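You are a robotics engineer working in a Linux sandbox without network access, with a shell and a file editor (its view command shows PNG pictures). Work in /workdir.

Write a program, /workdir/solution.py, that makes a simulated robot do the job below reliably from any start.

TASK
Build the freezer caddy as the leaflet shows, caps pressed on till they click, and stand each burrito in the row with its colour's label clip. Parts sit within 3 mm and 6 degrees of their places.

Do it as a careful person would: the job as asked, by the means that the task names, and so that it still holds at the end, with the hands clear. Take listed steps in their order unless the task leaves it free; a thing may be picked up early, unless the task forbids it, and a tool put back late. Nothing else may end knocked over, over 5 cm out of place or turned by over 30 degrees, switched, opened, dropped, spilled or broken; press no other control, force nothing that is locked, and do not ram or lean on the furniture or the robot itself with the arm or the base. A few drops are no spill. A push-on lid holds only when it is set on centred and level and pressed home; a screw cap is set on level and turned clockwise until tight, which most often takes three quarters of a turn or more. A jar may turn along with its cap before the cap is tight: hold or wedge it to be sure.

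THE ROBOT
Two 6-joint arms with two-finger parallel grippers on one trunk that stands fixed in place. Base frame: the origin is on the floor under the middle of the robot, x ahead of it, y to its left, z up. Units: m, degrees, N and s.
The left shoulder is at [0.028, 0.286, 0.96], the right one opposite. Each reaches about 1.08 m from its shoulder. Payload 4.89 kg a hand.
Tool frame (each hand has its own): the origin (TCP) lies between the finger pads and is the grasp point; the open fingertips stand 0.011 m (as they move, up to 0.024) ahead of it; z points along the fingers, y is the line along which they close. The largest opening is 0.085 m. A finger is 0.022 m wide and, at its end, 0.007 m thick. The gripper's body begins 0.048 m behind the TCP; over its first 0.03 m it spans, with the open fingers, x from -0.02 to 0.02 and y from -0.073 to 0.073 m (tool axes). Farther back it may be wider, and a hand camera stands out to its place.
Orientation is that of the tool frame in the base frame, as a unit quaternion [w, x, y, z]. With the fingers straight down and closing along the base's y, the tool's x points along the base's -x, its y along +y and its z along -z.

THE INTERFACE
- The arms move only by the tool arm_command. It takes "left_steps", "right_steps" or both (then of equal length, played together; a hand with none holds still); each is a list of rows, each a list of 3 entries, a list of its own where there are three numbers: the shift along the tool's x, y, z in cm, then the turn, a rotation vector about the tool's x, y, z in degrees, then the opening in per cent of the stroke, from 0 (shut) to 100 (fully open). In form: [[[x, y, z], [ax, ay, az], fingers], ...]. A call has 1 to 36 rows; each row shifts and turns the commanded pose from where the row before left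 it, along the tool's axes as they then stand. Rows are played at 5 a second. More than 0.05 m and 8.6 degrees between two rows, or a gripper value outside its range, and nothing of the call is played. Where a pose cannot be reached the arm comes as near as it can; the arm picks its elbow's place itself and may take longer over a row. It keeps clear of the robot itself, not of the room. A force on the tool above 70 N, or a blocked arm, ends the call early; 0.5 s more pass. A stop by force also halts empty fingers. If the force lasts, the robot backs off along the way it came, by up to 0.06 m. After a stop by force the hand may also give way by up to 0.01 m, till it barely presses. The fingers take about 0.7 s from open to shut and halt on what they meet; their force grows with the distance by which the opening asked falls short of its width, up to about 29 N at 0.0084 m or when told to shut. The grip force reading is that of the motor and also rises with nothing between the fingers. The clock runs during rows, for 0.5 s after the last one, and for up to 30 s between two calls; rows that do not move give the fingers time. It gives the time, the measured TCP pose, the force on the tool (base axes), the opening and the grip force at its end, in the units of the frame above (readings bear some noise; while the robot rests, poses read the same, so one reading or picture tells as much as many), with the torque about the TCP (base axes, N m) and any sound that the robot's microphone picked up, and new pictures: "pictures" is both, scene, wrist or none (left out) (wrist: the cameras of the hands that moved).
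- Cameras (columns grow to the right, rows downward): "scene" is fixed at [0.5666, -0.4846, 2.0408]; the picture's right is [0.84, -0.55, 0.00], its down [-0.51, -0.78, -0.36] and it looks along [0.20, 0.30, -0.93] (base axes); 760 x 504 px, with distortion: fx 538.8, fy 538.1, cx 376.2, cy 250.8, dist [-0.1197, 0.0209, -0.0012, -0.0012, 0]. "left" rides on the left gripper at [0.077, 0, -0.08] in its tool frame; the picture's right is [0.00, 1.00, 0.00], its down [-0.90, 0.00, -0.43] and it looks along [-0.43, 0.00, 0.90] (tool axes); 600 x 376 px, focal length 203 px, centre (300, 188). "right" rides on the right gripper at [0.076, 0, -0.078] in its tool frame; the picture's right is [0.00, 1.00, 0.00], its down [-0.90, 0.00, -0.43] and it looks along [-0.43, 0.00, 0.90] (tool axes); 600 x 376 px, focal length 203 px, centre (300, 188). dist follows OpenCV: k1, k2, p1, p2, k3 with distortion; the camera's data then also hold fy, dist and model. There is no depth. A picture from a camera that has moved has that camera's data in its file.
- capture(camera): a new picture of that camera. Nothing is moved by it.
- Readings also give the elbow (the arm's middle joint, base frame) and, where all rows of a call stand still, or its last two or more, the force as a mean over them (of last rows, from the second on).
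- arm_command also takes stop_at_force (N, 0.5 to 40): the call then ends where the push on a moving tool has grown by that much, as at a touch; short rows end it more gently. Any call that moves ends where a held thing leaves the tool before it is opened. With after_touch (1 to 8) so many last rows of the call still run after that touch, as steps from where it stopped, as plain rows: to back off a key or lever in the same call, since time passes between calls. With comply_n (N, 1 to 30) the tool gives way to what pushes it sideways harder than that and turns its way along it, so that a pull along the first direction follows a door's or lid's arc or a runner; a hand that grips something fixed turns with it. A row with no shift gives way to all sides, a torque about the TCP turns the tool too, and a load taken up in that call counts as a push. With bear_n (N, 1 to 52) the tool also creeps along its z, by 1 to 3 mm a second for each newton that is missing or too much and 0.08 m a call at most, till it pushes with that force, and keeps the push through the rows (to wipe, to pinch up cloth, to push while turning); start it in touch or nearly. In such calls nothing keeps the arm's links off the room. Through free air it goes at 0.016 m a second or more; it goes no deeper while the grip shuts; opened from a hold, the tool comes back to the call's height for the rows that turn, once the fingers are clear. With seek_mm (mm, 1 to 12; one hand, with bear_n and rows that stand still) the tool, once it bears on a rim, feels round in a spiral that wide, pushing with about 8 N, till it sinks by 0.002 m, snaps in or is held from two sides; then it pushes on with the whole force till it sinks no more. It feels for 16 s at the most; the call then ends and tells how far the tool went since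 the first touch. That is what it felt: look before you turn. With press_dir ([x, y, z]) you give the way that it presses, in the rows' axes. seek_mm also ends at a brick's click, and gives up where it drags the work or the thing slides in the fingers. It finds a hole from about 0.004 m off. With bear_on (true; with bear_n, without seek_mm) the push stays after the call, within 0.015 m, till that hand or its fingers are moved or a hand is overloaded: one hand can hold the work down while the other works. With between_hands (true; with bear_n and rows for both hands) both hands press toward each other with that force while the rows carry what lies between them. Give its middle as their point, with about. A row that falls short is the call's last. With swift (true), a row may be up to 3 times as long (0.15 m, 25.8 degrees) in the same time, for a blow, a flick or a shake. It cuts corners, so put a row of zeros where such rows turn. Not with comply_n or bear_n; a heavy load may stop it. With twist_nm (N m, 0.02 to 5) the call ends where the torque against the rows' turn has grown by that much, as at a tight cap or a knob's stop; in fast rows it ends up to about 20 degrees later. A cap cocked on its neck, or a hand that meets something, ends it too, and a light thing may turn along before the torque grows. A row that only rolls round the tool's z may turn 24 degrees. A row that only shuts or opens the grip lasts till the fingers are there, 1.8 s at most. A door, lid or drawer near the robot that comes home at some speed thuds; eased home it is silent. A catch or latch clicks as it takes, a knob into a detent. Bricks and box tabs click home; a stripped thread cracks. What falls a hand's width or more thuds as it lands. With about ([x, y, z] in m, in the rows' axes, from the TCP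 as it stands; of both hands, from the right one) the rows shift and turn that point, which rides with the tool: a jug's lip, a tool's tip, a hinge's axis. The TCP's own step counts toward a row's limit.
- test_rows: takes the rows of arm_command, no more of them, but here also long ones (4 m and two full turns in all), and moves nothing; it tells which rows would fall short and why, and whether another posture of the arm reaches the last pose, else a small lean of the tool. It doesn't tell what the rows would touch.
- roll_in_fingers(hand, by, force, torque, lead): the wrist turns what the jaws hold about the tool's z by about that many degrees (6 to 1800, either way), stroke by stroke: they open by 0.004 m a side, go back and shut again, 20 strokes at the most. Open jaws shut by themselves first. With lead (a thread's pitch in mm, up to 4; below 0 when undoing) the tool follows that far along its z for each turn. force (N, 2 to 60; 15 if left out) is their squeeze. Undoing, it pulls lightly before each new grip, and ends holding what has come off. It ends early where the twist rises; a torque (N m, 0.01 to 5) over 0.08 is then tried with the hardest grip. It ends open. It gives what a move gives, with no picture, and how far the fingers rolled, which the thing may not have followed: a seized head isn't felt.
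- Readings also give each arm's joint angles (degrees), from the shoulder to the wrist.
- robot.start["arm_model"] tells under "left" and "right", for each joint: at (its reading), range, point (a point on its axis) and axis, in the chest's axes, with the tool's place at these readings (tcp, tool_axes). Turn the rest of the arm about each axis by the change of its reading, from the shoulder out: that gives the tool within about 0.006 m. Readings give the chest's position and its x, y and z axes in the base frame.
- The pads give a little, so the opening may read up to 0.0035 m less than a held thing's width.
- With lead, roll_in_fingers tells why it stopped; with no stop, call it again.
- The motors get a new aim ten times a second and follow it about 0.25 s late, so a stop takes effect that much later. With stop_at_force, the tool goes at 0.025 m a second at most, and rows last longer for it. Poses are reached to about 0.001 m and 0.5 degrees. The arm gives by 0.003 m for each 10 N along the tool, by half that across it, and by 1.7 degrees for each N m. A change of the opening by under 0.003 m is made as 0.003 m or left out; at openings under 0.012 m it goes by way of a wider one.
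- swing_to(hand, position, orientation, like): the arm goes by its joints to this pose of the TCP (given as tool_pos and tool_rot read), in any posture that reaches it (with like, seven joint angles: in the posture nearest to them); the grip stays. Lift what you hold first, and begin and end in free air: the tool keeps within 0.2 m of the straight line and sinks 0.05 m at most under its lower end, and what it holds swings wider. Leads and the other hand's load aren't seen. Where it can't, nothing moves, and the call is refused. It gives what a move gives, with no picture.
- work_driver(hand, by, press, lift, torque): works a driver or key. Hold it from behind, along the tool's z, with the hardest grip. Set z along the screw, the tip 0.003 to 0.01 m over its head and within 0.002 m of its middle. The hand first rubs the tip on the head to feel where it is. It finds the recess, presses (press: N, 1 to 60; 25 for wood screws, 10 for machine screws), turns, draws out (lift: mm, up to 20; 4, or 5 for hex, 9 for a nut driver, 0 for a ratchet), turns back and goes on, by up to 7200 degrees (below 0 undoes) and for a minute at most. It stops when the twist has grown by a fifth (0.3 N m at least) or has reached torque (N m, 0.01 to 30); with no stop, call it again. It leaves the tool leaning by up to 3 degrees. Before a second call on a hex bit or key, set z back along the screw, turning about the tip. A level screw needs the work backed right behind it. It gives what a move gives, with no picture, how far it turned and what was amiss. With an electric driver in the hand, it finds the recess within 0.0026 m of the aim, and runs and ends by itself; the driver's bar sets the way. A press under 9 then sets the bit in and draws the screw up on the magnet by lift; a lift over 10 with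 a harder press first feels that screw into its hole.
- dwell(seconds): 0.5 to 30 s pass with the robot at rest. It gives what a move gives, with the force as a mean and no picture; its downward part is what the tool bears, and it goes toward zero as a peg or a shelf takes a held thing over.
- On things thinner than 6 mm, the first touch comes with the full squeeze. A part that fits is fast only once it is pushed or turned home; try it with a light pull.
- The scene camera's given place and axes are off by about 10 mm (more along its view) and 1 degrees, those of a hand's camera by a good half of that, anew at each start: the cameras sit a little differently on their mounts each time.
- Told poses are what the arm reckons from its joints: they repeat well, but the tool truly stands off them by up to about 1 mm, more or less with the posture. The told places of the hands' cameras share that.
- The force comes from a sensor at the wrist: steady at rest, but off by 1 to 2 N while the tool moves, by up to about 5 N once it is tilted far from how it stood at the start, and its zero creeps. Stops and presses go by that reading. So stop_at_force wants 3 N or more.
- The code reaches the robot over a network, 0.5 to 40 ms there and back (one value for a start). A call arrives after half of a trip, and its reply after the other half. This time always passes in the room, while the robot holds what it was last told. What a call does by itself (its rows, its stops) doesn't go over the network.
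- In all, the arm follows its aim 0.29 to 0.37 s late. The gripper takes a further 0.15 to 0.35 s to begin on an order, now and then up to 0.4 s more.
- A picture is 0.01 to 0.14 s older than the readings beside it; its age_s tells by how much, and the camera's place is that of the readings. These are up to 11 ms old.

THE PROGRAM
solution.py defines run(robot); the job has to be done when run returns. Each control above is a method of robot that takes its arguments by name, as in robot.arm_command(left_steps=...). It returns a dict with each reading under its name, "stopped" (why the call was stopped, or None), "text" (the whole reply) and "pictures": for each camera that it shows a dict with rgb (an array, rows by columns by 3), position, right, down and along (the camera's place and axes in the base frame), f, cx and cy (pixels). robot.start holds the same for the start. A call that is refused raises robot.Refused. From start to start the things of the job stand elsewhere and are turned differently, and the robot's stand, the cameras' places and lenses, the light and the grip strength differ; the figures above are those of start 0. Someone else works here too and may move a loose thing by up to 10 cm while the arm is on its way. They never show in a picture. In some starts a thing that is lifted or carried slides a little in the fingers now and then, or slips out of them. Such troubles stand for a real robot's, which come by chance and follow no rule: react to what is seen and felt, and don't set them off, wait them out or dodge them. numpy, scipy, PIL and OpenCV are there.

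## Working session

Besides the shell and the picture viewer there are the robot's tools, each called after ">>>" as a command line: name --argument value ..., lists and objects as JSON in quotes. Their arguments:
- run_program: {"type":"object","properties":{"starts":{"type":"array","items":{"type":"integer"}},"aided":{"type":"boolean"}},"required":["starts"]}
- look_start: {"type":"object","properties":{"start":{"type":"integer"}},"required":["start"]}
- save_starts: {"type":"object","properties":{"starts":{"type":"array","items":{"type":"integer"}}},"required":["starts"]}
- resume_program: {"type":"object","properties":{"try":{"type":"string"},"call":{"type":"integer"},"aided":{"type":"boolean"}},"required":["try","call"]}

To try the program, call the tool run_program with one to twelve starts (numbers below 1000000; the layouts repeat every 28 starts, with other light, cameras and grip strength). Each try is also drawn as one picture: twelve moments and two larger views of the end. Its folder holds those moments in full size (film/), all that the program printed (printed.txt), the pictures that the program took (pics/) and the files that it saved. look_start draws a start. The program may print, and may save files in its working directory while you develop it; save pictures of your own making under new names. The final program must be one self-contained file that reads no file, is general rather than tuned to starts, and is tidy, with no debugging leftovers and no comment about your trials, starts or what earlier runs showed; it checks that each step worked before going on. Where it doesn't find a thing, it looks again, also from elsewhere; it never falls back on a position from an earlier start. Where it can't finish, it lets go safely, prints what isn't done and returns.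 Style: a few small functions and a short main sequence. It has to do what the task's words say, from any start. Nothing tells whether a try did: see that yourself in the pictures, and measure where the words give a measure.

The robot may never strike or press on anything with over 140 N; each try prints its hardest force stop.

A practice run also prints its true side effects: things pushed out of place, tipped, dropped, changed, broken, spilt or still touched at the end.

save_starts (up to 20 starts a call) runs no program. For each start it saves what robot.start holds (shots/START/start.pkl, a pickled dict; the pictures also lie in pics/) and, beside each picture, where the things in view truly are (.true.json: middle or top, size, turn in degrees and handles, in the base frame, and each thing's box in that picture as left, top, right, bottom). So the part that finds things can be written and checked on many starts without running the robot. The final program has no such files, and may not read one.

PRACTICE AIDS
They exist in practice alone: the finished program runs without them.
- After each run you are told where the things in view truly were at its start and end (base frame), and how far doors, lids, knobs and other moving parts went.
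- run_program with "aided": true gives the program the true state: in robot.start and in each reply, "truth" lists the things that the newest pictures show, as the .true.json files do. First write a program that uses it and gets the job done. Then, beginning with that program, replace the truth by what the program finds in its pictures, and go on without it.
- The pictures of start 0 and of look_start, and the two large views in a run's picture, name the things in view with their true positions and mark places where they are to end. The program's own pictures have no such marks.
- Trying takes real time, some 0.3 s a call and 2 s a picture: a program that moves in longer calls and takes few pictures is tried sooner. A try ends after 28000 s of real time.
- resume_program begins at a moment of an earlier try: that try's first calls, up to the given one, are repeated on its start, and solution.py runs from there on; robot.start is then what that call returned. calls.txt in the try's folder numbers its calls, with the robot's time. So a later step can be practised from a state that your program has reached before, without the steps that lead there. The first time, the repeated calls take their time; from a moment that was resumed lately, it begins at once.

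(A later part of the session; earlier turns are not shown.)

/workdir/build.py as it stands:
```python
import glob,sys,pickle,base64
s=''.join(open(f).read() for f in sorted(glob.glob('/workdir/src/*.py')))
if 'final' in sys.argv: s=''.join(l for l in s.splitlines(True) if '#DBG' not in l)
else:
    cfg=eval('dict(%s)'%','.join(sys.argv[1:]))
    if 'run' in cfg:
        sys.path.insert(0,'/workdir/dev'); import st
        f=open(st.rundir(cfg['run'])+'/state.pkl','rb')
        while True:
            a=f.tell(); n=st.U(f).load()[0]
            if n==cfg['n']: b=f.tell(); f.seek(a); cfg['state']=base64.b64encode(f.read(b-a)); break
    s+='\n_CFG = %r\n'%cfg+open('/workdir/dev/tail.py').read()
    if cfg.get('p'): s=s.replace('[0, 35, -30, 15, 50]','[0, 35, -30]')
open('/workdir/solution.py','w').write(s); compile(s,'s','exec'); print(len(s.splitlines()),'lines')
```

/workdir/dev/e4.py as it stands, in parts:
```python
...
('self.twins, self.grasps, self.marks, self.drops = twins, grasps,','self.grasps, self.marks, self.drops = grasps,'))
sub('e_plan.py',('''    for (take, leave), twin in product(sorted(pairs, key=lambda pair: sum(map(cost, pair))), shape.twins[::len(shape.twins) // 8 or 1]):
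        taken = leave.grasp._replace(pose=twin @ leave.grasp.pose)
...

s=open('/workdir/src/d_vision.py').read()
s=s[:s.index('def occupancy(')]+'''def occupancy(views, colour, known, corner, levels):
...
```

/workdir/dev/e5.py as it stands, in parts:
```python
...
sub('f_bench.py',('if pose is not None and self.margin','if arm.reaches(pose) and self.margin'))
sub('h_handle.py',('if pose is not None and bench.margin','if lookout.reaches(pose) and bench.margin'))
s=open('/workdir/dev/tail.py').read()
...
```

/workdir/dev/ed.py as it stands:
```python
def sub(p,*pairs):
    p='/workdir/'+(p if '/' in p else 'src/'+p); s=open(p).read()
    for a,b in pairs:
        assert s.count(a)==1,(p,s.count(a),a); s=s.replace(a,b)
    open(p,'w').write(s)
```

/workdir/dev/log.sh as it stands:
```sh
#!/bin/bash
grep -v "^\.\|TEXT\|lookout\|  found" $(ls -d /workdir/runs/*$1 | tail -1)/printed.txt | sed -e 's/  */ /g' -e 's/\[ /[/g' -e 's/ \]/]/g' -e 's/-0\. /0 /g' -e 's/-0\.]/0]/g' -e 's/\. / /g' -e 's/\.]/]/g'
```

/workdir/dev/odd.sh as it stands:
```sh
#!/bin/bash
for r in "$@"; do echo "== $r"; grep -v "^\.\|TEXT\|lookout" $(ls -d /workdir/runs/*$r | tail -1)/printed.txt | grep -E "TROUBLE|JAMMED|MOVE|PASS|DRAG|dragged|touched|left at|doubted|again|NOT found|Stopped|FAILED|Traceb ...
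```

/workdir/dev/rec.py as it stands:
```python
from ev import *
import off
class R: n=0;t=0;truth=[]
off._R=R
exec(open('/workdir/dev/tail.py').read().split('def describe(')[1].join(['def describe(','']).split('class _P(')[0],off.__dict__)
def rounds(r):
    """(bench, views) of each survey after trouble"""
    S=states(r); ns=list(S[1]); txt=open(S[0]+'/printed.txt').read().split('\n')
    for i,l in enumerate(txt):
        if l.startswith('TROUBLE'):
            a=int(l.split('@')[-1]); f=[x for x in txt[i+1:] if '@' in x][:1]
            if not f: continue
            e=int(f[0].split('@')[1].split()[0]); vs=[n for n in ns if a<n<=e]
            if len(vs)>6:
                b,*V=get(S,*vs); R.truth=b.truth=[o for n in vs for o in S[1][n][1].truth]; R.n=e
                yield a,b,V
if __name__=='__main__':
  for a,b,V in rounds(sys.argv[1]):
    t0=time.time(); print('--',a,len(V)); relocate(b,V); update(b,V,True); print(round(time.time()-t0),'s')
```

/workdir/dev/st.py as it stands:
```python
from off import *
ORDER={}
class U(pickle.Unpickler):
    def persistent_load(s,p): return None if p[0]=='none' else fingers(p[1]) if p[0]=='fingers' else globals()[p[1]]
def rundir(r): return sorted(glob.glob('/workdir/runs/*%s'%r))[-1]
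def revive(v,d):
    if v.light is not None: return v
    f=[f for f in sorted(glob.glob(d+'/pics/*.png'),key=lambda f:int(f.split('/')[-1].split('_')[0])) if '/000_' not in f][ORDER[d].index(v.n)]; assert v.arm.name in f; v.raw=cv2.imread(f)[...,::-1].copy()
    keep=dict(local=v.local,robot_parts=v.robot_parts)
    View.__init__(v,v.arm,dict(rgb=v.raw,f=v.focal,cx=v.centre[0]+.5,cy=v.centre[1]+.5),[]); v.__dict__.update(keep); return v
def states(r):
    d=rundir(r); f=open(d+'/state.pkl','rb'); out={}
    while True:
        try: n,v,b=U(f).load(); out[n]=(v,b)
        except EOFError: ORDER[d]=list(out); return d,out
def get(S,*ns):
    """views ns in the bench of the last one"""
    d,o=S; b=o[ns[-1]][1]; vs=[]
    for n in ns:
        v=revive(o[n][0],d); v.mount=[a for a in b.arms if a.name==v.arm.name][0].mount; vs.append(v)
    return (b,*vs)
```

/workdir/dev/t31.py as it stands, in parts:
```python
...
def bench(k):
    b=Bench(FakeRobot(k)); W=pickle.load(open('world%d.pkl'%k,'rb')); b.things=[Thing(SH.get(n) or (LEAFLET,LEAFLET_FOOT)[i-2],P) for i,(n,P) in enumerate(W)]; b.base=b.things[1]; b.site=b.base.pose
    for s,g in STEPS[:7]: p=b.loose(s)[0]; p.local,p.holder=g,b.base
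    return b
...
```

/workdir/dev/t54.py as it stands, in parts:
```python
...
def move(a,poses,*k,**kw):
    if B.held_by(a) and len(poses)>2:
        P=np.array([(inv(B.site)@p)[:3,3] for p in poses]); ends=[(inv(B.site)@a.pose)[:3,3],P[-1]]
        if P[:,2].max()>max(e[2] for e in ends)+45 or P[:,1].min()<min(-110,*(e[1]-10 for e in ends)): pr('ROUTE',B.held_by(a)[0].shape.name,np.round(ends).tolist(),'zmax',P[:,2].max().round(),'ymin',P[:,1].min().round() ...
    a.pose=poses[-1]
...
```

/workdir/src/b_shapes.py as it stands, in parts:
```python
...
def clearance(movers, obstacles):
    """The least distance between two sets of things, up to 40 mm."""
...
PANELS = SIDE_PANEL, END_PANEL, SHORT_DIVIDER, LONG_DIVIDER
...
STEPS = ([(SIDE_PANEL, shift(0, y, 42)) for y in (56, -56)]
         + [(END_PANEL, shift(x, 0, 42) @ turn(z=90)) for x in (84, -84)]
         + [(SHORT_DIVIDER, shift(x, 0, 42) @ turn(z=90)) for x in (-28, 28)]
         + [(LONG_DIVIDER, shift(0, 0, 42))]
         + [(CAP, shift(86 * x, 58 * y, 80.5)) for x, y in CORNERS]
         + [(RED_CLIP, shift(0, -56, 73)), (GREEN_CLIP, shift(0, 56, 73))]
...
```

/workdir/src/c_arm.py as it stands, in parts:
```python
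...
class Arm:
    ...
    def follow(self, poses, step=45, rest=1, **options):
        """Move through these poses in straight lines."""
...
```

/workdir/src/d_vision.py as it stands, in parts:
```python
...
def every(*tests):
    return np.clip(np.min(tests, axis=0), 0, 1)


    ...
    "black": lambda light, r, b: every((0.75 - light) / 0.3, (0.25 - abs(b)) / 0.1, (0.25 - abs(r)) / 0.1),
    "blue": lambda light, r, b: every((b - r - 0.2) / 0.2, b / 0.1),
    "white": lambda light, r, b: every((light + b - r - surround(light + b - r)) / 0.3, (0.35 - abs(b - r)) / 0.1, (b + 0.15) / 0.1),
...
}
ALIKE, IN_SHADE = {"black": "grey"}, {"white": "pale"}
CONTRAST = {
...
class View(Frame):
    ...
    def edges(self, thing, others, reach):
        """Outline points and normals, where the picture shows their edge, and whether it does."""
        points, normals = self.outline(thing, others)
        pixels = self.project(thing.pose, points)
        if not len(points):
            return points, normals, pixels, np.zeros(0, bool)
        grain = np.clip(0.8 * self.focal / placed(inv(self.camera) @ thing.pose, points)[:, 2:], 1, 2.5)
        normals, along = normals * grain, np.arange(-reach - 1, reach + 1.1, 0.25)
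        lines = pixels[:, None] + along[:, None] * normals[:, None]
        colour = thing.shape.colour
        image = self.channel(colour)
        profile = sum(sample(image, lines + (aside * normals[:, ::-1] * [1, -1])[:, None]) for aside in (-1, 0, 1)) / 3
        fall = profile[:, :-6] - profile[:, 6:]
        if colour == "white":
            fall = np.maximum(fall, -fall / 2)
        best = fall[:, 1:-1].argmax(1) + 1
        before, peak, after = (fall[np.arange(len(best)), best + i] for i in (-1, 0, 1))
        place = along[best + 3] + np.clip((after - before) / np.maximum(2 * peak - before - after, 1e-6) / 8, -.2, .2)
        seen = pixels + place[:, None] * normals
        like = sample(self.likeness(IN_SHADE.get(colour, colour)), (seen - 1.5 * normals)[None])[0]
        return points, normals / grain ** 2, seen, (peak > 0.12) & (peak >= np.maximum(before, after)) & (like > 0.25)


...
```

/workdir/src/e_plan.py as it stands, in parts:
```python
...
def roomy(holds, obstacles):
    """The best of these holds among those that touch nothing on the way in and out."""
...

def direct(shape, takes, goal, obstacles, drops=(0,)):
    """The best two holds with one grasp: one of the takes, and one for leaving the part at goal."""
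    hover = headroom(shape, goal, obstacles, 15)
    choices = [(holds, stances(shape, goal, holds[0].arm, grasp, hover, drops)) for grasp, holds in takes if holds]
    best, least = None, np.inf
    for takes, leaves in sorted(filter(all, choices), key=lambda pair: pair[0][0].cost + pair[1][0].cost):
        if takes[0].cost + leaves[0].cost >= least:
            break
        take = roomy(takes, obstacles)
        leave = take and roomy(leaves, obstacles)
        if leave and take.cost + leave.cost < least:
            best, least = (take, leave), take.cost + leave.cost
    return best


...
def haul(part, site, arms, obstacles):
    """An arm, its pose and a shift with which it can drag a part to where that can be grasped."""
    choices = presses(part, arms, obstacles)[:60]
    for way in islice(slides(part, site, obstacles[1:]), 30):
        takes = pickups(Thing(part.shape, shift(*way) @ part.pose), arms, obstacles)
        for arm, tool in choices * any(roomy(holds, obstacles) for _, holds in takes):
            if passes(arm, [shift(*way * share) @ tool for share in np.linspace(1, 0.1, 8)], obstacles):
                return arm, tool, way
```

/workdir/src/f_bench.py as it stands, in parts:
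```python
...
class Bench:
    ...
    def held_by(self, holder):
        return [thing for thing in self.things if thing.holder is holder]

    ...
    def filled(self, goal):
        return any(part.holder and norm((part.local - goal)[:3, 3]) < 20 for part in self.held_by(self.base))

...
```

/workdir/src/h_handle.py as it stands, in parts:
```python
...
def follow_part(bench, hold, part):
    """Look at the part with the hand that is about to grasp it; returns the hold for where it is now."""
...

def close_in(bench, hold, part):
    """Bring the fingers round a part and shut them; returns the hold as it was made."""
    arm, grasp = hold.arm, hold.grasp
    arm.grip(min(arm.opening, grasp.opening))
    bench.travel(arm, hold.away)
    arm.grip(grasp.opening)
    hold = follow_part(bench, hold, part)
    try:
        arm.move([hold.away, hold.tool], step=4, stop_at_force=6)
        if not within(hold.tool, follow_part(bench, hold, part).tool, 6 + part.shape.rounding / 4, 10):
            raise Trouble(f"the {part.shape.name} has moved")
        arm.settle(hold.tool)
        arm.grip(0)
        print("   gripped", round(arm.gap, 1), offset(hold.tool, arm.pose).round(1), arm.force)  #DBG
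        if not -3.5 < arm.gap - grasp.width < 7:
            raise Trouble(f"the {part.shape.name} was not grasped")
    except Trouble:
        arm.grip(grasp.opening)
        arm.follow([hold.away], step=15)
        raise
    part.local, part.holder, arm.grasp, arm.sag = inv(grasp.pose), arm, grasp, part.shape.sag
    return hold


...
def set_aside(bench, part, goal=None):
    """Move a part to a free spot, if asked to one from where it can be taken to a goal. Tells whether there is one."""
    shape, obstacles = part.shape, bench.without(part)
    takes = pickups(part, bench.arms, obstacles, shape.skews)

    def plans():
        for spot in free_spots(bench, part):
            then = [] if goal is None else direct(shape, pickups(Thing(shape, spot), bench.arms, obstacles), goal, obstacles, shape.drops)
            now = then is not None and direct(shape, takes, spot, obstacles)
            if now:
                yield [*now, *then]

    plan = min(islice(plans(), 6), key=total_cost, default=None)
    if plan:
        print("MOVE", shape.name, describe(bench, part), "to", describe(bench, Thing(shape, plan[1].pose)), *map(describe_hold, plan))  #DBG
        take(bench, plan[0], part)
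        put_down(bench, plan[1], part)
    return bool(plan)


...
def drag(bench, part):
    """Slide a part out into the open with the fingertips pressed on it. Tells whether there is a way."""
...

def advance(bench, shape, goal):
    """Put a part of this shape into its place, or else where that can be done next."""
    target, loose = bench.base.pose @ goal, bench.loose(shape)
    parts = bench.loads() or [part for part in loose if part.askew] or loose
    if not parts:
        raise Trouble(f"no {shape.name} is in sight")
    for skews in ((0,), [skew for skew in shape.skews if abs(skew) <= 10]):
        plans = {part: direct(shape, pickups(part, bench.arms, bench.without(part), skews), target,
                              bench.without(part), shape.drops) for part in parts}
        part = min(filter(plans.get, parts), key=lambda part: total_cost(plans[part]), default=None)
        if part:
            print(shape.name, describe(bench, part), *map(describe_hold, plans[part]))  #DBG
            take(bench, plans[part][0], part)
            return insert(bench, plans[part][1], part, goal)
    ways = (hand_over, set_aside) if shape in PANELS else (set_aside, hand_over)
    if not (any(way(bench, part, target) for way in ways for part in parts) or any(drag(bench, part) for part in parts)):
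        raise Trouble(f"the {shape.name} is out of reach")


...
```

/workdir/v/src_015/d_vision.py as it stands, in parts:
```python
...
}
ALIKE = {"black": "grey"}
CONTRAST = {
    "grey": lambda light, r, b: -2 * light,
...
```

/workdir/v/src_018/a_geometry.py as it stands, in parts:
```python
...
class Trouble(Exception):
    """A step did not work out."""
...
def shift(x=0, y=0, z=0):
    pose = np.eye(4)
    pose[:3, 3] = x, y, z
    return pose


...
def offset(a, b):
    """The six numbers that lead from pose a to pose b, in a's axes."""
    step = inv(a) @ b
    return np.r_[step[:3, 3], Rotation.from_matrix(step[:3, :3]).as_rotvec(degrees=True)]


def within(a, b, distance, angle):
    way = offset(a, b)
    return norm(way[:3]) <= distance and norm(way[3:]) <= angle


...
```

```bash
cd /workdir/dev; export OMP_NUM_THREADS=1; cat ed.py; python - <<'E'
from ed import sub
sub('d_vision.py',('''    "blue": lambda light, r, b: every((b - r - 0.2)''','''    "dull": lambda light, r, b: every((0.95 - light) / 0.3, (0.25 - abs(b)) / 0.1, (0.25 - abs(r)) / 0.1),
    "blue": lambda light, r, b: every((b - r - 0.2)'''),
('''ALIKE, IN_SHADE = {"black": "grey"}, {"white": "pale"}''','''ALIKE = {"black": "grey"}
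AT_EDGES = {"white": "pale", "black": "dull"}  # allows for shade and gloss'''),
('IN_SHADE.get','AT_EDGES.get'))
sub('h_handle.py',('''def close_in(bench, hold, part):''','''def approach(bench, hold, part):
    """Bring the open fingers round a part, anew if it is not where it seemed to be; returns the hold."""
    seen = follow_part(bench, hold, part)
    for _ in range(3):
        hold = seen
        hold.arm.move([hold.away, hold.tool], step=4, stop_at_force=6)
        seen = follow_part(bench, hold, part)
        if within(hold.tool, seen.tool, 5 + part.shape.rounding / 4, 10):
            return hold
    raise Trouble(f"the {part.shape.name} keeps moving")


def close_in(bench, hold, part):'''),
('''    hold = follow_part(bench, hold, part)
    try:
        arm.move([hold.away, hold.tool], step=4, stop_at_force=6)
        if not within(hold.tool, follow_part(bench, hold, part).tool, 6 + part.shape.rounding / 4, 10):
            raise Trouble(f"the {part.shape.name} has moved")
''','''    try:
        hold = approach(bench, hold, part)
'''),
('''    """Bring the fingers round a part and shut them; returns the hold as it was made."""''','''    """Go to a part and shut the fingers on it; returns the hold as it was made."""'''),
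('''        arm.follow([hold.away], step=15)
        raise''','''        arm.follow([arm.pose @ shift(z=offset(arm.pose, hold.away)[2])], step=15)
        raise'''),
('''def advance(bench, shape, goal):''','''def rearrange(bench, parts, goal):
    """Make it easier to bring one of these parts to goal: by another grasp, or by more room round it."""
    ways = (hand_over, set_aside) if parts[0].shape in PANELS else (set_aside, hand_over)
    near = [thing for thing in bench.held_by(None)
            if isinstance(thing.shape, Part) and thing not in parts and clearance([thing], parts) < 30]
    if not (any(way(bench, part, goal) for way in ways for part in parts)
            or any(set_aside(bench, part) for part in near) or any(drag(bench, part) for part in parts + near)):
        raise Trouble(f"the {parts[0].shape.name} is out of reach")


def advance(bench, shape, goal):'''),
('''    ways = (hand_over, set_aside) if shape in PANELS else (set_aside, hand_over)
    if not (any(way(bench, part, target) for way in ways for part in parts) or any(drag(bench, part) for part in parts)):
        raise Trouble(f"the {shape.name} is out of reach")
''','''    rearrange(bench, parts, target)
'''))
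E
cat > t64.py <<'E'
from rec import *
import off
class Done(Exception): pass
def stop(b,h,p): raise Done
off.take=stop
for arg in sys.argv[1:]:
    r,n,name=arg.split(':'); sh=getattr(off,name)
    S=states(r); m=min(k for k in S[1] if k>int(n)); b=S[1][m][1]; R.truth=b.truth; t0=time.time()
    for a in b.arms: a.sag=0
    def still(*a): raise Done
    b.stand_by=still
    try: off.advance(b,sh,[g for s,g in STEPS if s is sh and not b.filled(g)][0])
    except Done: pass
    except Trouble as t: print(t)
    print(arg,round(time.time()-t0),'s')
E
timeout 280 python t64.py 020_start27:254:CAP & timeout 280 python t13.py 15 18 22 23 0 3 2>&1 | cut -c1-190; wait
```

```text
def sub(p,*pairs):
    p='/workdir/'+(p if '/' in p else 'src/'+p); s=open(p).read()
    for a,b in pairs:
        assert s.count(a)==1,(p,s.count(a),a); s=s.replace(a,b)
    open(p,'w').write(s)
MOVE green clip @0 t0 (198 115 17 up+z yaw 45) TRUE[1.3 1.7 0. ] tilt 0 to @0 t0 (360 80 17 up+z yaw -30) TRUE[-160.5   37.1    0. ] tilt 0 [R c30 t35 r0 e37 s54 o54 g(-0 23)] [R c28 t35 r0 e56 s-13 o54 g(-0 23)]
020_start27:254:CAP 87 s
15 23 [0.49 0.81 0.75] 25 rr61 rr74 sp84 sp81 ep77 ep77 ld73 sd81 sd78 rb74 rb73 rb83 gb75(-1 -0 0|3) gb79 gb74 rc76 top+16 gc59 cc94 cc91 cc93 cc92
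18 24 [0.36 0.83 0.67] 25 rr80 rr76 sp86 sp83 ep72 ep67 ld78 sd85 sd80 rb84 rb73 rb80 gb75 gb69 gb76(1 0 -0|4) rc90 gc87 top-63 cc94 cc96 cc96 cc95
22 23 [0.52 0.8  0.72] 25 rr70 rr72 sp88 sp85 ep80 ep78 ld83 sd87 sd84 rb80 rb86 rb83 gb91 gb92(0 0 -1|3) gb88 rc78 top-151 gc84 cc100 cc100 cc100 cc100
23 24 [0.54 0.82 0.78] 25 rr63 rr69 sp87 sp82 ep80 ep73 ld86 sd85 sd87 rb79 rb85 rb78 gb81 gb80 gb83 rc75 top+1 gc69(-2 0 0|-6) cc81 cc93 cc87 cc85
0 22 [0.41 0.83 0.72] 25 rr76 rr77 sp84 sp80 ep73 ep72 ld79 sd86 sd81 rb77 rb73 rb79 gb88 gb83 gb82(-0 0 -2|4) rc85 gc63 cc94 cc94 cc94 cc100
3 21 [0.35 0.81 0.72] 25 rr73 rr56 sp83 sp82 ep78 ep69 ld74 sd73 sd71 rb76 rb84 rb72 gb75 gb71 gb77 rc79 gc71(-1 1 0|-3) cc98 cc92 cc91 cc60
```

```bash
cd /workdir/dev; python - <<'E'
from ed import sub
sub('h_handle.py',('''    plan = min(islice(plans(), 6), key=total_cost, default=None)''','''    plan = graspable(takes, obstacles) and min(islice(plans(), 6), key=total_cost, default=None)'''))
sub('e_plan.py',('''def direct(shape,''','''def graspable(takes, obstacles):
    return any(roomy(holds, obstacles) for _, holds in takes)


def direct(shape,'''),
('''choices * any(roomy(holds, obstacles) for _, holds in takes):''','''choices * graspable(takes, obstacles):'''))
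E
OMP_NUM_THREADS=1 timeout 280 python t64.py 020_start27:254:CAP | tail -1; cd ..; python build.py
```

```text
020_start27:254:CAP 2 s
1546 lines
```

>>> run_program --starts '[55,38,41,44,48,49]' --aided true

```text
start 55: the program ran to its end; ended at 1554 s after 578 calls; force stops 0; side effects: none; picture: runs/021_start55/film.png
truly, at the start (base frame, m): caddy base middle [0.81, 0.045, 0.951], turned -72.0 degrees; side panel middle [0.723, 0.253, 0.948], turned -72.0 degrees; end panel middle [0.627, 0.222, 0.948], turned -72.0 degrees; short divider middle [0.813, -0.191, 0.948], turned -72.0 degrees; side panel middle [0.77, 0.268, 0.948], turned -72.0 degrees; end panel middle [0.675, 0.238, 0.948], turned -72.0 degrees; short divider middle [0.86, -0.175, 0.948], turned -72.0 degrees; long divider middle [0.908, -0.16, 0.948], turned -72.0 degrees; label clip middle [0.682, -0.1, 0.927], turned -140.0 degrees; frozen burrito middle [0.574, 0.384, 0.931], turned 14.0 degrees; frozen burrito middle [0.646, 0.407, 0.931], turned 19.0 degrees; frozen burrito middle [0.795, 0.439, 0.931], turned 48.0 degrees; label clip middle [0.974, -0.104, 0.927], turned 157.0 degrees; frozen burrito middle [0.817, -0.377, 0.931], turned 6.0 degrees; frozen burrito middle [0.887, -0.345, 0.931], turned -161.0 degrees; frozen burrito middle [1.094, -0.287, 0.931], turned 176.0 degrees
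truly, at the end (base frame, m): caddy base middle [0.809, 0.043, 0.951], turned -72.0 degrees; side panel middle [0.862, 0.061, 0.952], turned -72.0 degrees; end panel middle [0.834, -0.037, 0.952], turned -162.0 degrees; short divider middle [0.8, 0.07, 0.952], turned 18.0 degrees; side panel middle [0.755, 0.027, 0.952], turned -72.0 degrees; end panel middle [0.783, 0.123, 0.952], turned 18.0 degrees; short divider middle [0.817, 0.017, 0.952], turned 18.0 degrees; long divider middle [0.808, 0.043, 0.952], turned -72.0 degrees; label clip middle [0.755, 0.028, 0.983], turned -72.0 degrees; frozen burrito middle [0.799, -0.02, 0.977], turned 18.0 degrees; frozen burrito middle [0.782, 0.035, 0.977], turned -26.0 degrees; frozen burrito middle [0.765, 0.086, 0.977], turned -42.0 degrees; label clip middle [0.863, 0.061, 0.983], turned 108.0 degrees; frozen burrito middle [0.82, 0.108, 0.977], turned 33.0 degrees; frozen burrito middle [0.835, 0.053, 0.977], turned 47.0 degrees; frozen burrito middle [0.853, 0.0, 0.977], turned -28.0 degrees
                                                                                                                                                                                                                                                                                                                                                                                                                                                                                                                                                                                                                                                                                                                                                                                                                                                                                                                                                                                                 .
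.                                                                                                                                                                                                                                                                                                                                                                                                                                                                                                                                                                                                                                                                                                                                                                                                                                                                                                                                                                                                                                                                                                                                                                                                                                                                                                                                                                                                                                                                                                                                                            .
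END calls 578 time 1554.2 cpu 196

start 38: the program ran to its end; ended at 1216 s after 455 calls; force stops 0; side effects: none; picture: runs/021_start38/film.png
truly, at the start (base frame, m): caddy base middle [0.81, -0.026, 0.951], turned -72.0 degrees; side panel middle [0.723, 0.182, 0.948], turned -72.0 degrees; end panel middle [0.627, 0.152, 0.948], turned -72.0 degrees; short divider middle [0.813, -0.261, 0.948], turned -72.0 degrees; side panel middle [0.77, 0.198, 0.948], turned -72.0 degrees; end panel middle [0.675, 0.167, 0.948], turned -72.0 degrees; short divider middle [0.86, -0.246, 0.948], turned -72.0 degrees; long divider middle [0.908, -0.231, 0.948], turned -72.0 degrees; label clip middle [0.664, -0.087, 0.927], turned -99.0 degrees; frozen burrito middle [0.573, 0.313, 0.931], turned 14.0 degrees; frozen burrito middle [0.646, 0.336, 0.931], turned 19.0 degrees; frozen burrito middle [0.871, 0.345, 0.931], turned 44.0 degrees; label clip middle [0.928, -0.143, 0.927], turned -94.0 degrees; frozen burrito middle [0.822, -0.451, 0.931], turned 11.0 degrees; frozen burrito middle [0.887, -0.416, 0.931], turned -161.0 degrees; frozen burrito middle [1.023, -0.338, 0.931], turned -129.0 degrees
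truly, at the end (base frame, m): caddy base middle [0.81, -0.026, 0.951], turned -72.0 degrees; side panel middle [0.864, -0.008, 0.952], turned -72.0 degrees; end panel middle [0.836, -0.105, 0.952], turned -162.0 degrees; short divider middle [0.803, 0.001, 0.952], turned 18.0 degrees; side panel middle [0.757, -0.042, 0.952], turned -72.0 degrees; end panel middle [0.785, 0.054, 0.952], turned 18.0 degrees; short divider middle [0.819, -0.052, 0.952], turned 18.0 degrees; long divider middle [0.811, -0.025, 0.952], turned 108.0 degrees; label clip middle [0.757, -0.042, 0.983], turned -72.0 degrees; frozen burrito middle [0.802, -0.089, 0.977], turned 18.0 degrees; frozen burrito middle [0.785, -0.034, 0.977], turned -27.0 degrees; frozen burrito middle [0.766, 0.018, 0.977], turned -40.0 degrees; label clip middle [0.864, -0.009, 0.983], turned 108.0 degrees; frozen burrito middle [0.821, 0.037, 0.977], turned 33.0 degrees; frozen burrito middle [0.837, -0.017, 0.977], turned 62.0 degrees; frozen burrito middle [0.855, -0.067, 0.977], turned 93.0 degrees
                                                                                                                                                                                                                                                                                                                                                                                                                                                                                                                                                                                                                                                                                                                                                                                                                                                                                                                                                                                                 .
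.                                                                                                                                                                                                                                                                                                                                                                                                                                                                                                                                                                                                                                                                                                                                                                                                                                                                                                                                                                                                                                                                                                                                                                                                                                                                                                                                                                                                                                                                                                                                                            .
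END calls 455 time 1216.3 cpu 134

start 41: the program ran to its end; ended at 1205 s after 471 calls; force stops 0; side effects: none; picture: runs/021_start41/film.png
truly, at the start (base frame, m): caddy base middle [0.81, -0.026, 0.951], turned -72.0 degrees; side panel middle [0.723, 0.182, 0.948], turned -72.0 degrees; end panel middle [0.627, 0.152, 0.948], turned -72.0 degrees; short divider middle [0.813, -0.261, 0.948], turned -72.0 degrees; side panel middle [0.77, 0.198, 0.948], turned -72.0 degrees; end panel middle [0.675, 0.167, 0.948], turned -72.0 degrees; short divider middle [0.86, -0.246, 0.948], turned -72.0 degrees; long divider middle [0.908, -0.231, 0.948], turned -72.0 degrees; label clip middle [1.01, -0.226, 0.927], turned -47.0 degrees; frozen burrito middle [0.573, 0.313, 0.931], turned 14.0 degrees; frozen burrito middle [0.646, 0.336, 0.931], turned 19.0 degrees; frozen burrito middle [0.854, 0.351, 0.931], turned 38.0 degrees; label clip middle [0.698, -0.137, 0.927], turned -125.0 degrees; frozen burrito middle [0.815, -0.439, 0.931], turned 13.0 degrees; frozen burrito middle [0.887, -0.416, 0.931], turned -161.0 degrees; frozen burrito middle [1.008, -0.412, 0.931], turned 171.0 degrees
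truly, at the end (base frame, m): caddy base middle [0.811, -0.026, 0.951], turned -73.0 degrees; side panel middle [0.865, -0.01, 0.952], turned -73.0 degrees; end panel middle [0.836, -0.106, 0.952], turned -162.0 degrees; short divider middle [0.802, 0.0, 0.952], turned 17.0 degrees; side panel middle [0.758, -0.043, 0.952], turned -73.0 degrees; end panel middle [0.786, 0.054, 0.952], turned 18.0 degrees; short divider middle [0.82, -0.053, 0.952], turned 17.0 degrees; long divider middle [0.811, -0.026, 0.952], turned 108.0 degrees; label clip middle [0.757, -0.043, 0.983], turned -73.0 degrees; frozen burrito middle [0.801, -0.09, 0.977], turned 19.0 degrees; frozen burrito middle [0.785, -0.034, 0.977], turned -27.0 degrees; frozen burrito middle [0.768, 0.017, 0.977], turned -43.0 degrees; label clip middle [0.865, -0.009, 0.983], turned 107.0 degrees; frozen burrito middle [0.823, 0.036, 0.977], turned 33.0 degrees; frozen burrito middle [0.837, -0.018, 0.977], turned 62.0 degrees; frozen burrito middle [0.854, -0.071, 0.977], turned 20.0 degrees
                                                                                                                                                                                                                                                                                                                                                                                                                                                                                                                                                                                                                                                                                                                                                                                                                                                                                                                                                                                                 .
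.                                                                                                                                                                                                                                                                                                                                                                                                                                                                                                                                                                                                                                                                                                                                                                                                                                                                                                                                                                                                                                                                                                                                                                                                                                                                                                                                                                                                                                                                                                                                                            .
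END calls 471 time 1205.4 cpu 143

start 44: the program ran to its end; ended at 1559 s after 615 calls; force stops 0; side effects: none; picture: runs/021_start44/film.png
truly, at the start (base frame, m): caddy base middle [0.846, -0.061, 0.951], turned -72.0 degrees; side panel middle [0.758, 0.147, 0.948], turned -72.0 degrees; end panel middle [0.663, 0.117, 0.948], turned -72.0 degrees; short divider middle [0.848, -0.297, 0.948], turned -72.0 degrees; side panel middle [0.806, 0.162, 0.948], turned -72.0 degrees; end panel middle [0.71, 0.132, 0.948], turned -72.0 degrees; short divider middle [0.896, -0.281, 0.948], turned -72.0 degrees; long divider middle [0.943, -0.266, 0.948], turned -72.0 degrees; label clip middle [0.978, -0.19, 0.927], turned -126.0 degrees; frozen burrito middle [0.609, 0.283, 0.931], turned 25.0 degrees; frozen burrito middle [0.681, 0.301, 0.931], turned 19.0 degrees; frozen burrito middle [0.852, 0.377, 0.931], turned 21.0 degrees; label clip middle [0.785, -0.211, 0.927], turned -47.0 degrees; frozen burrito middle [0.85, -0.474, 0.931], turned 13.0 degrees; frozen burrito middle [0.923, -0.451, 0.931], turned -161.0 degrees; frozen burrito middle [1.061, -0.371, 0.931], turned -170.0 degrees
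truly, at the end (base frame, m): caddy base middle [0.844, -0.061, 0.951], turned -72.0 degrees; side panel middle [0.898, -0.045, 0.952], turned -72.0 degrees; end panel middle [0.818, 0.019, 0.952], turned -162.0 degrees; short divider middle [0.835, -0.034, 0.952], turned 17.0 degrees; side panel middle [0.79, -0.078, 0.952], turned -72.0 degrees; end panel middle [0.869, -0.141, 0.952], turned -162.0 degrees; short divider middle [0.852, -0.088, 0.952], turned 17.0 degrees; long divider middle [0.844, -0.061, 0.952], turned 108.0 degrees; label clip middle [0.79, -0.077, 0.983], turned 108.0 degrees; frozen burrito middle [0.82, -0.071, 0.977], turned -27.0 degrees; frozen burrito middle [0.834, -0.123, 0.977], turned 18.0 degrees; frozen burrito middle [0.801, -0.018, 0.977], turned -28.0 degrees; label clip middle [0.897, -0.044, 0.983], turned -72.0 degrees; frozen burrito middle [0.851, 0.004, 0.977], turned 26.0 degrees; frozen burrito middle [0.87, -0.056, 0.977], turned 48.0 degrees; frozen burrito middle [0.888, -0.106, 0.977], turned -28.0 degrees
                                                                                                                                                                                                                                                                                                                                                                                                                                                                                                                                                                                                                                                                                                                                                                                                                                                                                                                                                                                                 .
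.                                                                                                                                                                                                                                                                                                                                                                                                                                                                                                                                                                                                                                                                                                                                                                                                                                                                                                                                                                                                                                                                                                                                                                                                                                                                                                                                                                                                                                                                                                                                                            .
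END calls 615 time 1559.0 cpu 203

start 48: the program ran to its end; ended at 1470 s after 540 calls; force stops 0; side effects: none; picture: runs/021_start48/film.png
truly, at the start (base frame, m): caddy base middle [0.775, 0.151, 0.951], turned -72.0 degrees; side panel middle [0.687, 0.359, 0.948], turned -72.0 degrees; end panel middle [0.592, 0.329, 0.948], turned -72.0 degrees; short divider middle [0.777, -0.085, 0.948], turned -72.0 degrees; side panel middle [0.735, 0.374, 0.948], turned -72.0 degrees; end panel middle [0.64, 0.344, 0.948], turned -72.0 degrees; short divider middle [0.825, -0.069, 0.948], turned -72.0 degrees; long divider middle [0.872, -0.054, 0.948], turned -72.0 degrees; label clip middle [0.678, -0.036, 0.927], turned -74.0 degrees; frozen burrito middle [0.538, 0.49, 0.931], turned 14.0 degrees; frozen burrito middle [0.611, 0.513, 0.931], turned 19.0 degrees; frozen burrito middle [0.815, 0.583, 0.931], turned 1.0 degrees; label clip middle [0.987, -0.064, 0.927], turned 169.0 degrees; frozen burrito middle [0.78, -0.262, 0.931], turned 13.0 degrees; frozen burrito middle [0.852, -0.239, 0.931], turned -161.0 degrees; frozen burrito middle [0.963, -0.197, 0.931], turned -163.0 degrees
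truly, at the end (base frame, m): caddy base middle [0.774, 0.151, 0.951], turned -72.0 degrees; side panel middle [0.827, 0.168, 0.952], turned -71.0 degrees; end panel middle [0.8, 0.07, 0.952], turned 18.0 degrees; short divider middle [0.765, 0.177, 0.952], turned 18.0 degrees; side panel middle [0.72, 0.133, 0.952], turned -72.0 degrees; end panel middle [0.748, 0.23, 0.952], turned 18.0 degrees; short divider middle [0.782, 0.124, 0.952], turned 18.0 degrees; long divider middle [0.774, 0.15, 0.952], turned -72.0 degrees; label clip middle [0.72, 0.133, 0.983], turned -72.0 degrees; frozen burrito middle [0.747, 0.141, 0.977], turned -27.0 degrees; frozen burrito middle [0.73, 0.193, 0.977], turned -42.0 degrees; frozen burrito middle [0.766, 0.089, 0.977], turned 18.0 degrees; label clip middle [0.827, 0.169, 0.983], turned 109.0 degrees; frozen burrito middle [0.786, 0.213, 0.977], turned 33.0 degrees; frozen burrito middle [0.801, 0.16, 0.977], turned 63.0 degrees; frozen burrito middle [0.815, 0.106, 0.977], turned 62.0 degrees
                                                                                                                                                                                                                                                                                                                                                                                                                                                                                                                                                                                                                                                                                                                                                                                                                                                                                                                                                                                                 .
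.                                                                                                                                                                                                                                                                                                                                                                                                                                                                                                                                                                                                                                                                                                                                                                                                                                                                                                                                                                                                                                                                                                                                                                                                                                                                                                                                                                                                                                                                                                                                                            .
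END calls 540 time 1470.1 cpu 177

start 49: the program ran to its end; ended at 1173 s after 450 calls; force stops 0; side effects: none; picture: runs/021_start49/film.png
truly, at the start (base frame, m): caddy base middle [0.81, -0.026, 0.951], turned -72.0 degrees; side panel middle [0.723, 0.182, 0.948], turned -72.0 degrees; end panel middle [0.627, 0.152, 0.948], turned -72.0 degrees; short divider middle [0.813, -0.261, 0.948], turned -72.0 degrees; side panel middle [0.77, 0.198, 0.948], turned -72.0 degrees; end panel middle [0.675, 0.167, 0.948], turned -72.0 degrees; short divider middle [0.86, -0.246, 0.948], turned -72.0 degrees; long divider middle [0.908, -0.231, 0.948], turned -72.0 degrees; label clip middle [0.849, -0.527, 0.927], turned -154.0 degrees; frozen burrito middle [0.573, 0.313, 0.931], turned 14.0 degrees; frozen burrito middle [0.631, 0.349, 0.931], turned 24.0 degrees; frozen burrito middle [0.856, 0.308, 0.931], turned 42.0 degrees; label clip middle [0.996, -0.223, 0.927], turned 137.0 degrees; frozen burrito middle [0.815, -0.439, 0.931], turned 13.0 degrees; frozen burrito middle [0.887, -0.416, 0.931], turned -161.0 degrees; frozen burrito middle [1.022, -0.343, 0.931], turned -149.0 degrees
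truly, at the end (base frame, m): caddy base middle [0.811, -0.027, 0.951], turned -73.0 degrees; side panel middle [0.864, -0.01, 0.952], turned -73.0 degrees; end panel middle [0.836, -0.107, 0.952], turned -163.0 degrees; short divider middle [0.802, 0.0, 0.952], turned 17.0 degrees; side panel middle [0.757, -0.044, 0.952], turned -73.0 degrees; end panel middle [0.786, 0.053, 0.952], turned 17.0 degrees; short divider middle [0.819, -0.053, 0.952], turned 17.0 degrees; long divider middle [0.81, -0.026, 0.952], turned 107.0 degrees; label clip middle [0.757, -0.043, 0.983], turned -73.0 degrees; frozen burrito middle [0.787, -0.036, 0.977], turned -28.0 degrees; frozen burrito middle [0.798, -0.091, 0.977], turned 19.0 degrees; frozen burrito middle [0.767, 0.016, 0.977], turned -24.0 degrees; label clip middle [0.864, -0.01, 0.983], turned 107.0 degrees; frozen burrito middle [0.822, 0.036, 0.977], turned 32.0 degrees; frozen burrito middle [0.837, -0.018, 0.977], turned 62.0 degrees; frozen burrito middle [0.855, -0.071, 0.977], turned 46.0 degrees
                                                                                                                                                                                                                                                                                                                                                                                                                                                                                                                                                                                                                                                                                                                                                                                                                                                                                                                                                                                                 .
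.                                                                                                                                                                                                                                                                                                                                                                                                                                                                                                                                                                                                                                                                                                                                                                                                                                                                                                                                                                                                                                                                                                                                                                                                                                                                                                                                                                                                                                                                                                                                                            .
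END calls 450 time 1172.8 cpu 130
```

```bash
cd /workdir; ls runs/021_start55 runs/021_start55/film; dev/odd.sh 021_start{55,38,41,44,48,49}; cat dev/ev.py | head -30
```

```text
runs/021_start55:
calls.txt
film
film.png
pics
printed.txt
solution.py
state.pkl

runs/021_start55/film:
00_0s.png
01_50s.png
02_94s.png
03_186s.png
04_263s.png
05_375s.png
06_466s.png
07_654s.png
08_905s.png
09_1119s.png
10_1337s.png
11_1554s.png
== 021_start55
TROUBLE the cap is not where it was @237
 F cap 0.99 @271 (-119 -97 8 up+z yaw -72) 
 F cap 0.97 @289 (-119 -97 8 up+z yaw -73) 
MOVE green clip @308 (178 114 17 up+z yaw 50) TRUE[1 1 0] tilt 0 to @308 (360 80 17 up+z yaw -30) TRUE[-181.5 35.1 0] ti
 left at 0.67 [0.8 1.7 0 0 0 -0.1] TRUE[-0.7 -0.7 0] tilt 0
MOVE green burrito @494 (387 181 21 up+y yaw -15) TRUE[-0.6 1.3 0] tilt 90 to @494 (360 120 21 up+x yaw -60) TRUE[26.8 6
 left at 0.8 [0 1.2 -17.8 1 0 0] TRUE[-1 0.7 0] tilt 90
 JAMMED (0, 0) True [-11.6 -0.4 -35.4 -0.4 -2.1 0.5] [2.8 0.9 -1.4] 41.6
TROUBLE the right arm did not arrive: it fell short @526
MOVE green burrito @552 (260 21 212 up+z yaw 89) TRUE[0.2 -2 5.7] tilt 4 to @552 (400 -120 21 up-x yaw -0) TRUE[-140.1 1
 left at 0.91 [0 -0.1 0.5 0.3 0 -0] TRUE[-0.5 -0.1 0] tilt 90
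== 021_start38
MOVE green clip @292 (149 82 17 up+z yaw -19) TRUE[-1.6 -0.6 0] tilt 0 to @292 (80 -120 17 up+z yaw 60) TRUE[-79.4 67.8 
 left at 0.86 [-0.3 0.1 0 0 0 0.5] TRUE[-0.6 0.6 0] tilt 0
== 021_start41
 JAMMED (0, 0.0) True [-1 -0.1 -36 0.1 -0.3 0.3] [1.5 1.5 -2] 4.1
== 021_start44
 JAMMED (0, 0.0) True [-2.8 -0.7 -13.6 -0.2 0 -0] [-0.2 0.5 0.9] 4.0
  x15
TROUBLE the green clip does not go home @407
MOVE green clip @441 (259 25 236 up+z yaw -0) TRUE[0.2 1.6 -2.4] tilt 7 to @441 (120 -120 17 up+z yaw -0) TRUE[-119.3 60
 left at 0.92 [0.1 2.2 0 0 0 -0.5] TRUE[-0.2 1 0] tilt 0
 JAMMED (0, 0.0) True [-4.3 0 -11.2 0.1 0 0] [0.1 -0.2 2.6] 39.9
  x2
MOVE green burrito @577 (364 108 21 up+y yaw -4) TRUE[-0.3 0.3 0] tilt 90 to @577 (400 0 21 up+x yaw -60) TRUE[-36.6 108
 left at 0.91 [0 -6.6 -6 -4.1 0 0] TRUE[-0.8 0.6 0] tilt 90
== 021_start48
MOVE green clip @287 (274 130 17 up+z yaw 51) TRUE[2.4 2.8 0] tilt 0 to @287 (120 -120 17 up+z yaw 60) TRUE[-117.8 64.2 
TROUBLE the right arm did not arrive: it fell short @294
MOVE green clip @329 (275 131 17 up+z yaw 51) TRUE[1.1 1.6 0] tilt 0 to @329 (120 -120 17 up+z yaw 60) TRUE[-117.8 64.2 
TROUBLE the right arm did not arrive: it fell short @333
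MOVE green clip @365 (275 133 17 up+z yaw 57) TRUE[0.5 -0.2 0] tilt 0 to @365 (200 120 17 up+z yaw 60) TRUE[76 12.8 0] t
 left at 0.58 [7.6 0.1 0 0 0 0.7] TRUE[-4 -6.9 0] tilt 0
== 021_start49
from st import *
import copy
def true_of(b,t):
    c=[o for o in b.truth if o['name'].split()[-1]==t.shape.name.split()[-1]]
    P=t.pose[:3,3]+([0,0,40.5] if t.shape is BASE else 0)
    if not c: return None
    o=min(c,key=lambda o:norm(np.multiply(o['centre'],1000)-P))
    if norm(np.multiply(o['centre'],1000)-P)>30: return None
    return o
def centre(o): return np.multiply(o['centre'],1000)-([0,0,41] if 'base' in o['name'] else 0)
def inspections(r):
    """first look at each held part"""
    S=states(r); ns=list(S[1]); last=None
    for a,c in zip(ns,ns[1:]):
        v,b=S[1][c]
        held=[t for t in b.things if isinstance(t.holder,Arm)]
        if c==a+1 and held and S[1][a][0].arm.name==held[0].holder.name!=v.arm.name:
            key=len(b.held_by(b.base))
            if key==last: continue
            last=key; b,v1,v2=get(S,a,c); b.truth=list(b.truth)+list(S[1][a][1].truth)
            yield a,b,v1,v2,held[0]
def befores(r):
    """looks before a grasp"""
    S=states(r); ns=list(S[1])
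    for a in ns:
        v,b=S[1][a]
        if any(isinstance(t.holder,Arm) for t in b.things) or a<41: continue
        L=[t for t in b.held_by(None) if isinstance(t.shape,Part)]
        if not L: continue
        t=min(L,key=lambda t:norm((t.pose-v.pose@shift(z=40))[:3,3]))
```

```bash
cd /workdir; dev/log.sh 021_start55 | grep -B9 -A1 "fell short" | cut -c1-190; echo; dev/log.sh 021_start48 | grep -B4 -A1 "fell short" | cut -c1-220;  grep "TEXT" runs/021_start48/printed.txt runs/021_start55/printed.txt | cut -c1-300| head; echo; dev/log.sh 021_start44 | grep -B28 "does not go home" | cut -c1-170 | head -18; sed -n 290,295p runs/021_start48/calls.txt | cut -c1-250
```

```text
 gripped 45.2 [-1.5 -1 -1.8 0.5 -0.3 -0.1] [0.5 -0.1 2.8]
 left at 0.8 [0 1.2 -17.8 1 0 0] TRUE[-1 0.7 0] tilt 90
green burrito @508 t1362 (350 135 21 up+x yaw -59) TRUE[-1 0.7 0] tilt 90 [R c42 t60 r-0 e56 s-141 o52 g(-5 44)] [R c21 t30 r0 e41 s-49 o52 g(-5 44)]
 before grasp 0.92 [0 0 -0.7 -0.1 0 0]
 before grasp 0.89 [0 0.1 -0.4 0 0 0]
 gripped 41.6 [-0.2 0 0.5 -0.3 0 0.4] [-0.8 1.7 -1.5]
 (reconsidered) False 0.7 0.41
 inspect @520 0.71 0.49 [0 -0.5 -0.7 0 0 0.2] [2.4 -0.1 -5.2 0.6 -11.6 -1] TRUE[-1.6 -1.8 5.6] tilt 1
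 JAMMED (0, 0) True [-11.6 -0.4 -35.4 -0.4 -2.1 0.5] [2.8 0.9 -1.4] 41.6
TROUBLE the right arm did not arrive: it fell short @526
 caddy 0.78 [230.4 -49.7 0.1 0 0 54] [-7.3 -5.2 -0.1 0 0 2.5]

 lowered (0, 0.0) False [0.2 -0.2 0.7 0.4 0.2 -0.1] [0.3 0.2 0] 9.5
 inspect @286 0.82 0.86 [0.4 0 -0.2 0 0 0.1] [-0.5 -0.7 -0.3 0.1 0.2 0] TRUE[-1.1 0.8 1] tilt 0
MOVE green clip @287 t729 (274 130 17 up+z yaw 51) TRUE[2.4 2.8 0] tilt 0 to @287 t729 (120 -120 17 up+z yaw 60) TRUE[-117.8 64.2 56] tilt 0 [R c44 t35 r0 e17 s-120 o54 g(0 23)] [R c33 t35 r0 e90 s-118 o54 g(0 23)] [L c3
 before grasp 0.95 [3.5 -0.1 0 0 0 7.7]
TROUBLE the right arm did not arrive: it fell short @294
 caddy 0.78 [-0.9 -6 -0.7 0 0 2.5] [3.9 0 0.7 0 0 -0.5]
MOVE green clip @329 t858 (275 131 17 up+z yaw 51) TRUE[1.1 1.6 0] tilt 0 to @329 t858 (120 -120 17 up+z yaw 60) TRUE[-117.8 64.2 56] tilt 0 [R c45 t35 r0 e16 s-120 o54 g(0 23)] [R c33 t35 r0 e90 s-118 o54 g(0 23)] [L c4
 before grasp 1.0 [1.7 0.1 0 0 0 8]
TROUBLE the right arm did not arrive: it fell short @333
 caddy 0.8 [5 -6.1 -0.8 0 0 2.5] [4.1 0.2 0.8 0 0 -0.6]
runs/021_start48/printed.txt:   TEXT ['right hand out of reach, approached as far as the arm can: row 3 (row 3: joint 3 at its end (1 is at the shoulder); short by 0.004 m and 2.0 degrees)'] 293
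runs/021_start48/printed.txt:   TEXT ['right hand out of reach, approached as far as the arm can: row 3 (row 3: joint 3 at its end (1 is at the shoulder); short by 0.004 m and 2.0 degrees)'] 332
runs/021_start55/printed.txt:   TEXT ['right hand out of reach, approached as far as the arm can: row 2 (row 2: joint 3 at its end (1 is at the shoulder); short by 0.004 m and 4.0 degrees)'] 522
runs/021_start55/printed.txt:   TEXT ['right hand out of reach, approached as far as the arm can: row 1 (row 1: joint 3 at its end (1 is at the shoulder); short by 0.004 m and 4.0 degrees)'] 523
runs/021_start55/printed.txt:   TEXT ['right hand out of reach, approached as far as the arm can: row 1 (row 1: joint 3 at its end (1 is at the shoulder); short by 0.005 m and 3.0 degrees)'] 524
runs/021_start55/printed.txt:   TEXT ['right hand out of reach, approached as far as the arm can: row 3 (row 3: joint 3 at its end (1 is at the shoulder); short by 0.011 m and 1.0 degrees)'] 526
runs/021_start55/printed.txt:   TEXT ['right hand out of reach, approached as far as the arm can: row 3 (row 3: joint 3 at its end (1 is at the shoulder); short by 0.006 m and 0.0 degrees)'] 528

 before grasp 1.0 [0 -0.5 0 0 0 -0.2]
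 before grasp 1.0 [-0.4 0.7 0 0 0 -0.2]
 gripped 23.8 [0.2 -0.3 0.4 0.1 0.1 0.1] [0.4 0.1 1.1]
 inspect @335 0.69 0.79 [0.2 -0.2 -0.3 0 0 -0.1] [0.9 -0.1 0.3 0 0 0] 
 lowered (0.0, 0.0) True snap [-0.7 -0.7 0.3 0 -0.3 0.2] [-0.1 -0.6 2.8] 23.8
 inspect @342 0.74 0.73 [-0.2 -0.1 0 0 0 0] [0.1 -0.7 0.4 0 -0.1 0] 
red clip @343 t841 (166 85 17 up+z yaw -55) TRUE[-0.1 -0.1 0] tilt 0 [R c12 t30 r0 e42 s49 o22 g(-8 23)] [R c20 t30 r0 e39 s-98 o22 g(-8 23)]
 before grasp 0.95 [0.3 -0.3 0 0 0 0.7]
 before grasp 0.95 [3 0.1 0 0 0 0.6]
 gripped 9.6 [-0.2 0.2 0 0.2 0 0.2] [-0.2 0.1 1.4]
 (reconsidered) False 0.77 0.76
 inspect @354 0.77 0.85 [-0.4 0.2 -0.3 0 0 0] [0.3 -0.1 -1.5 0 -0.1 0] TRUE[-0.2 0.3 1] tilt 0
 lowered (0, 0.0) True [1 0 0.6 -0.3 0 0.1] [0.9 -0.2 3.2] 9.6
 inspect @360 0.81 0.98 [1 0 0 0 0 0] [-0.6 -0.4 -0.5 0 0.1 -0.1] TRUE[-1.2 0 0.9] tilt 0
green clip @361 t884 (127 -105 17 up+z yaw 23) TRUE[-0.4 -0.4 0] tilt 0 [R c22 t20 r0 e86 s37 o54 g(-0 27)] [R c24 t20 r0 e40 s2 o54 g(-0 27)]
 before grasp 0.98 [-0.9 0 0 0 0 0.4]
 before grasp 0.97 [0 -0.8 0 0 0 0.2]
 gripped 40.3 [-0.2 0.3 -0.1 0.2 0.1 0.2] [-0.2 -0.2 1.4]
290 749.0 s arm_command
291 750.0 s arm_command
292 750.1 s capture
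293 751.4 s arm_command
294 752.4 s arm_command
295 760.4 s arm_command
```

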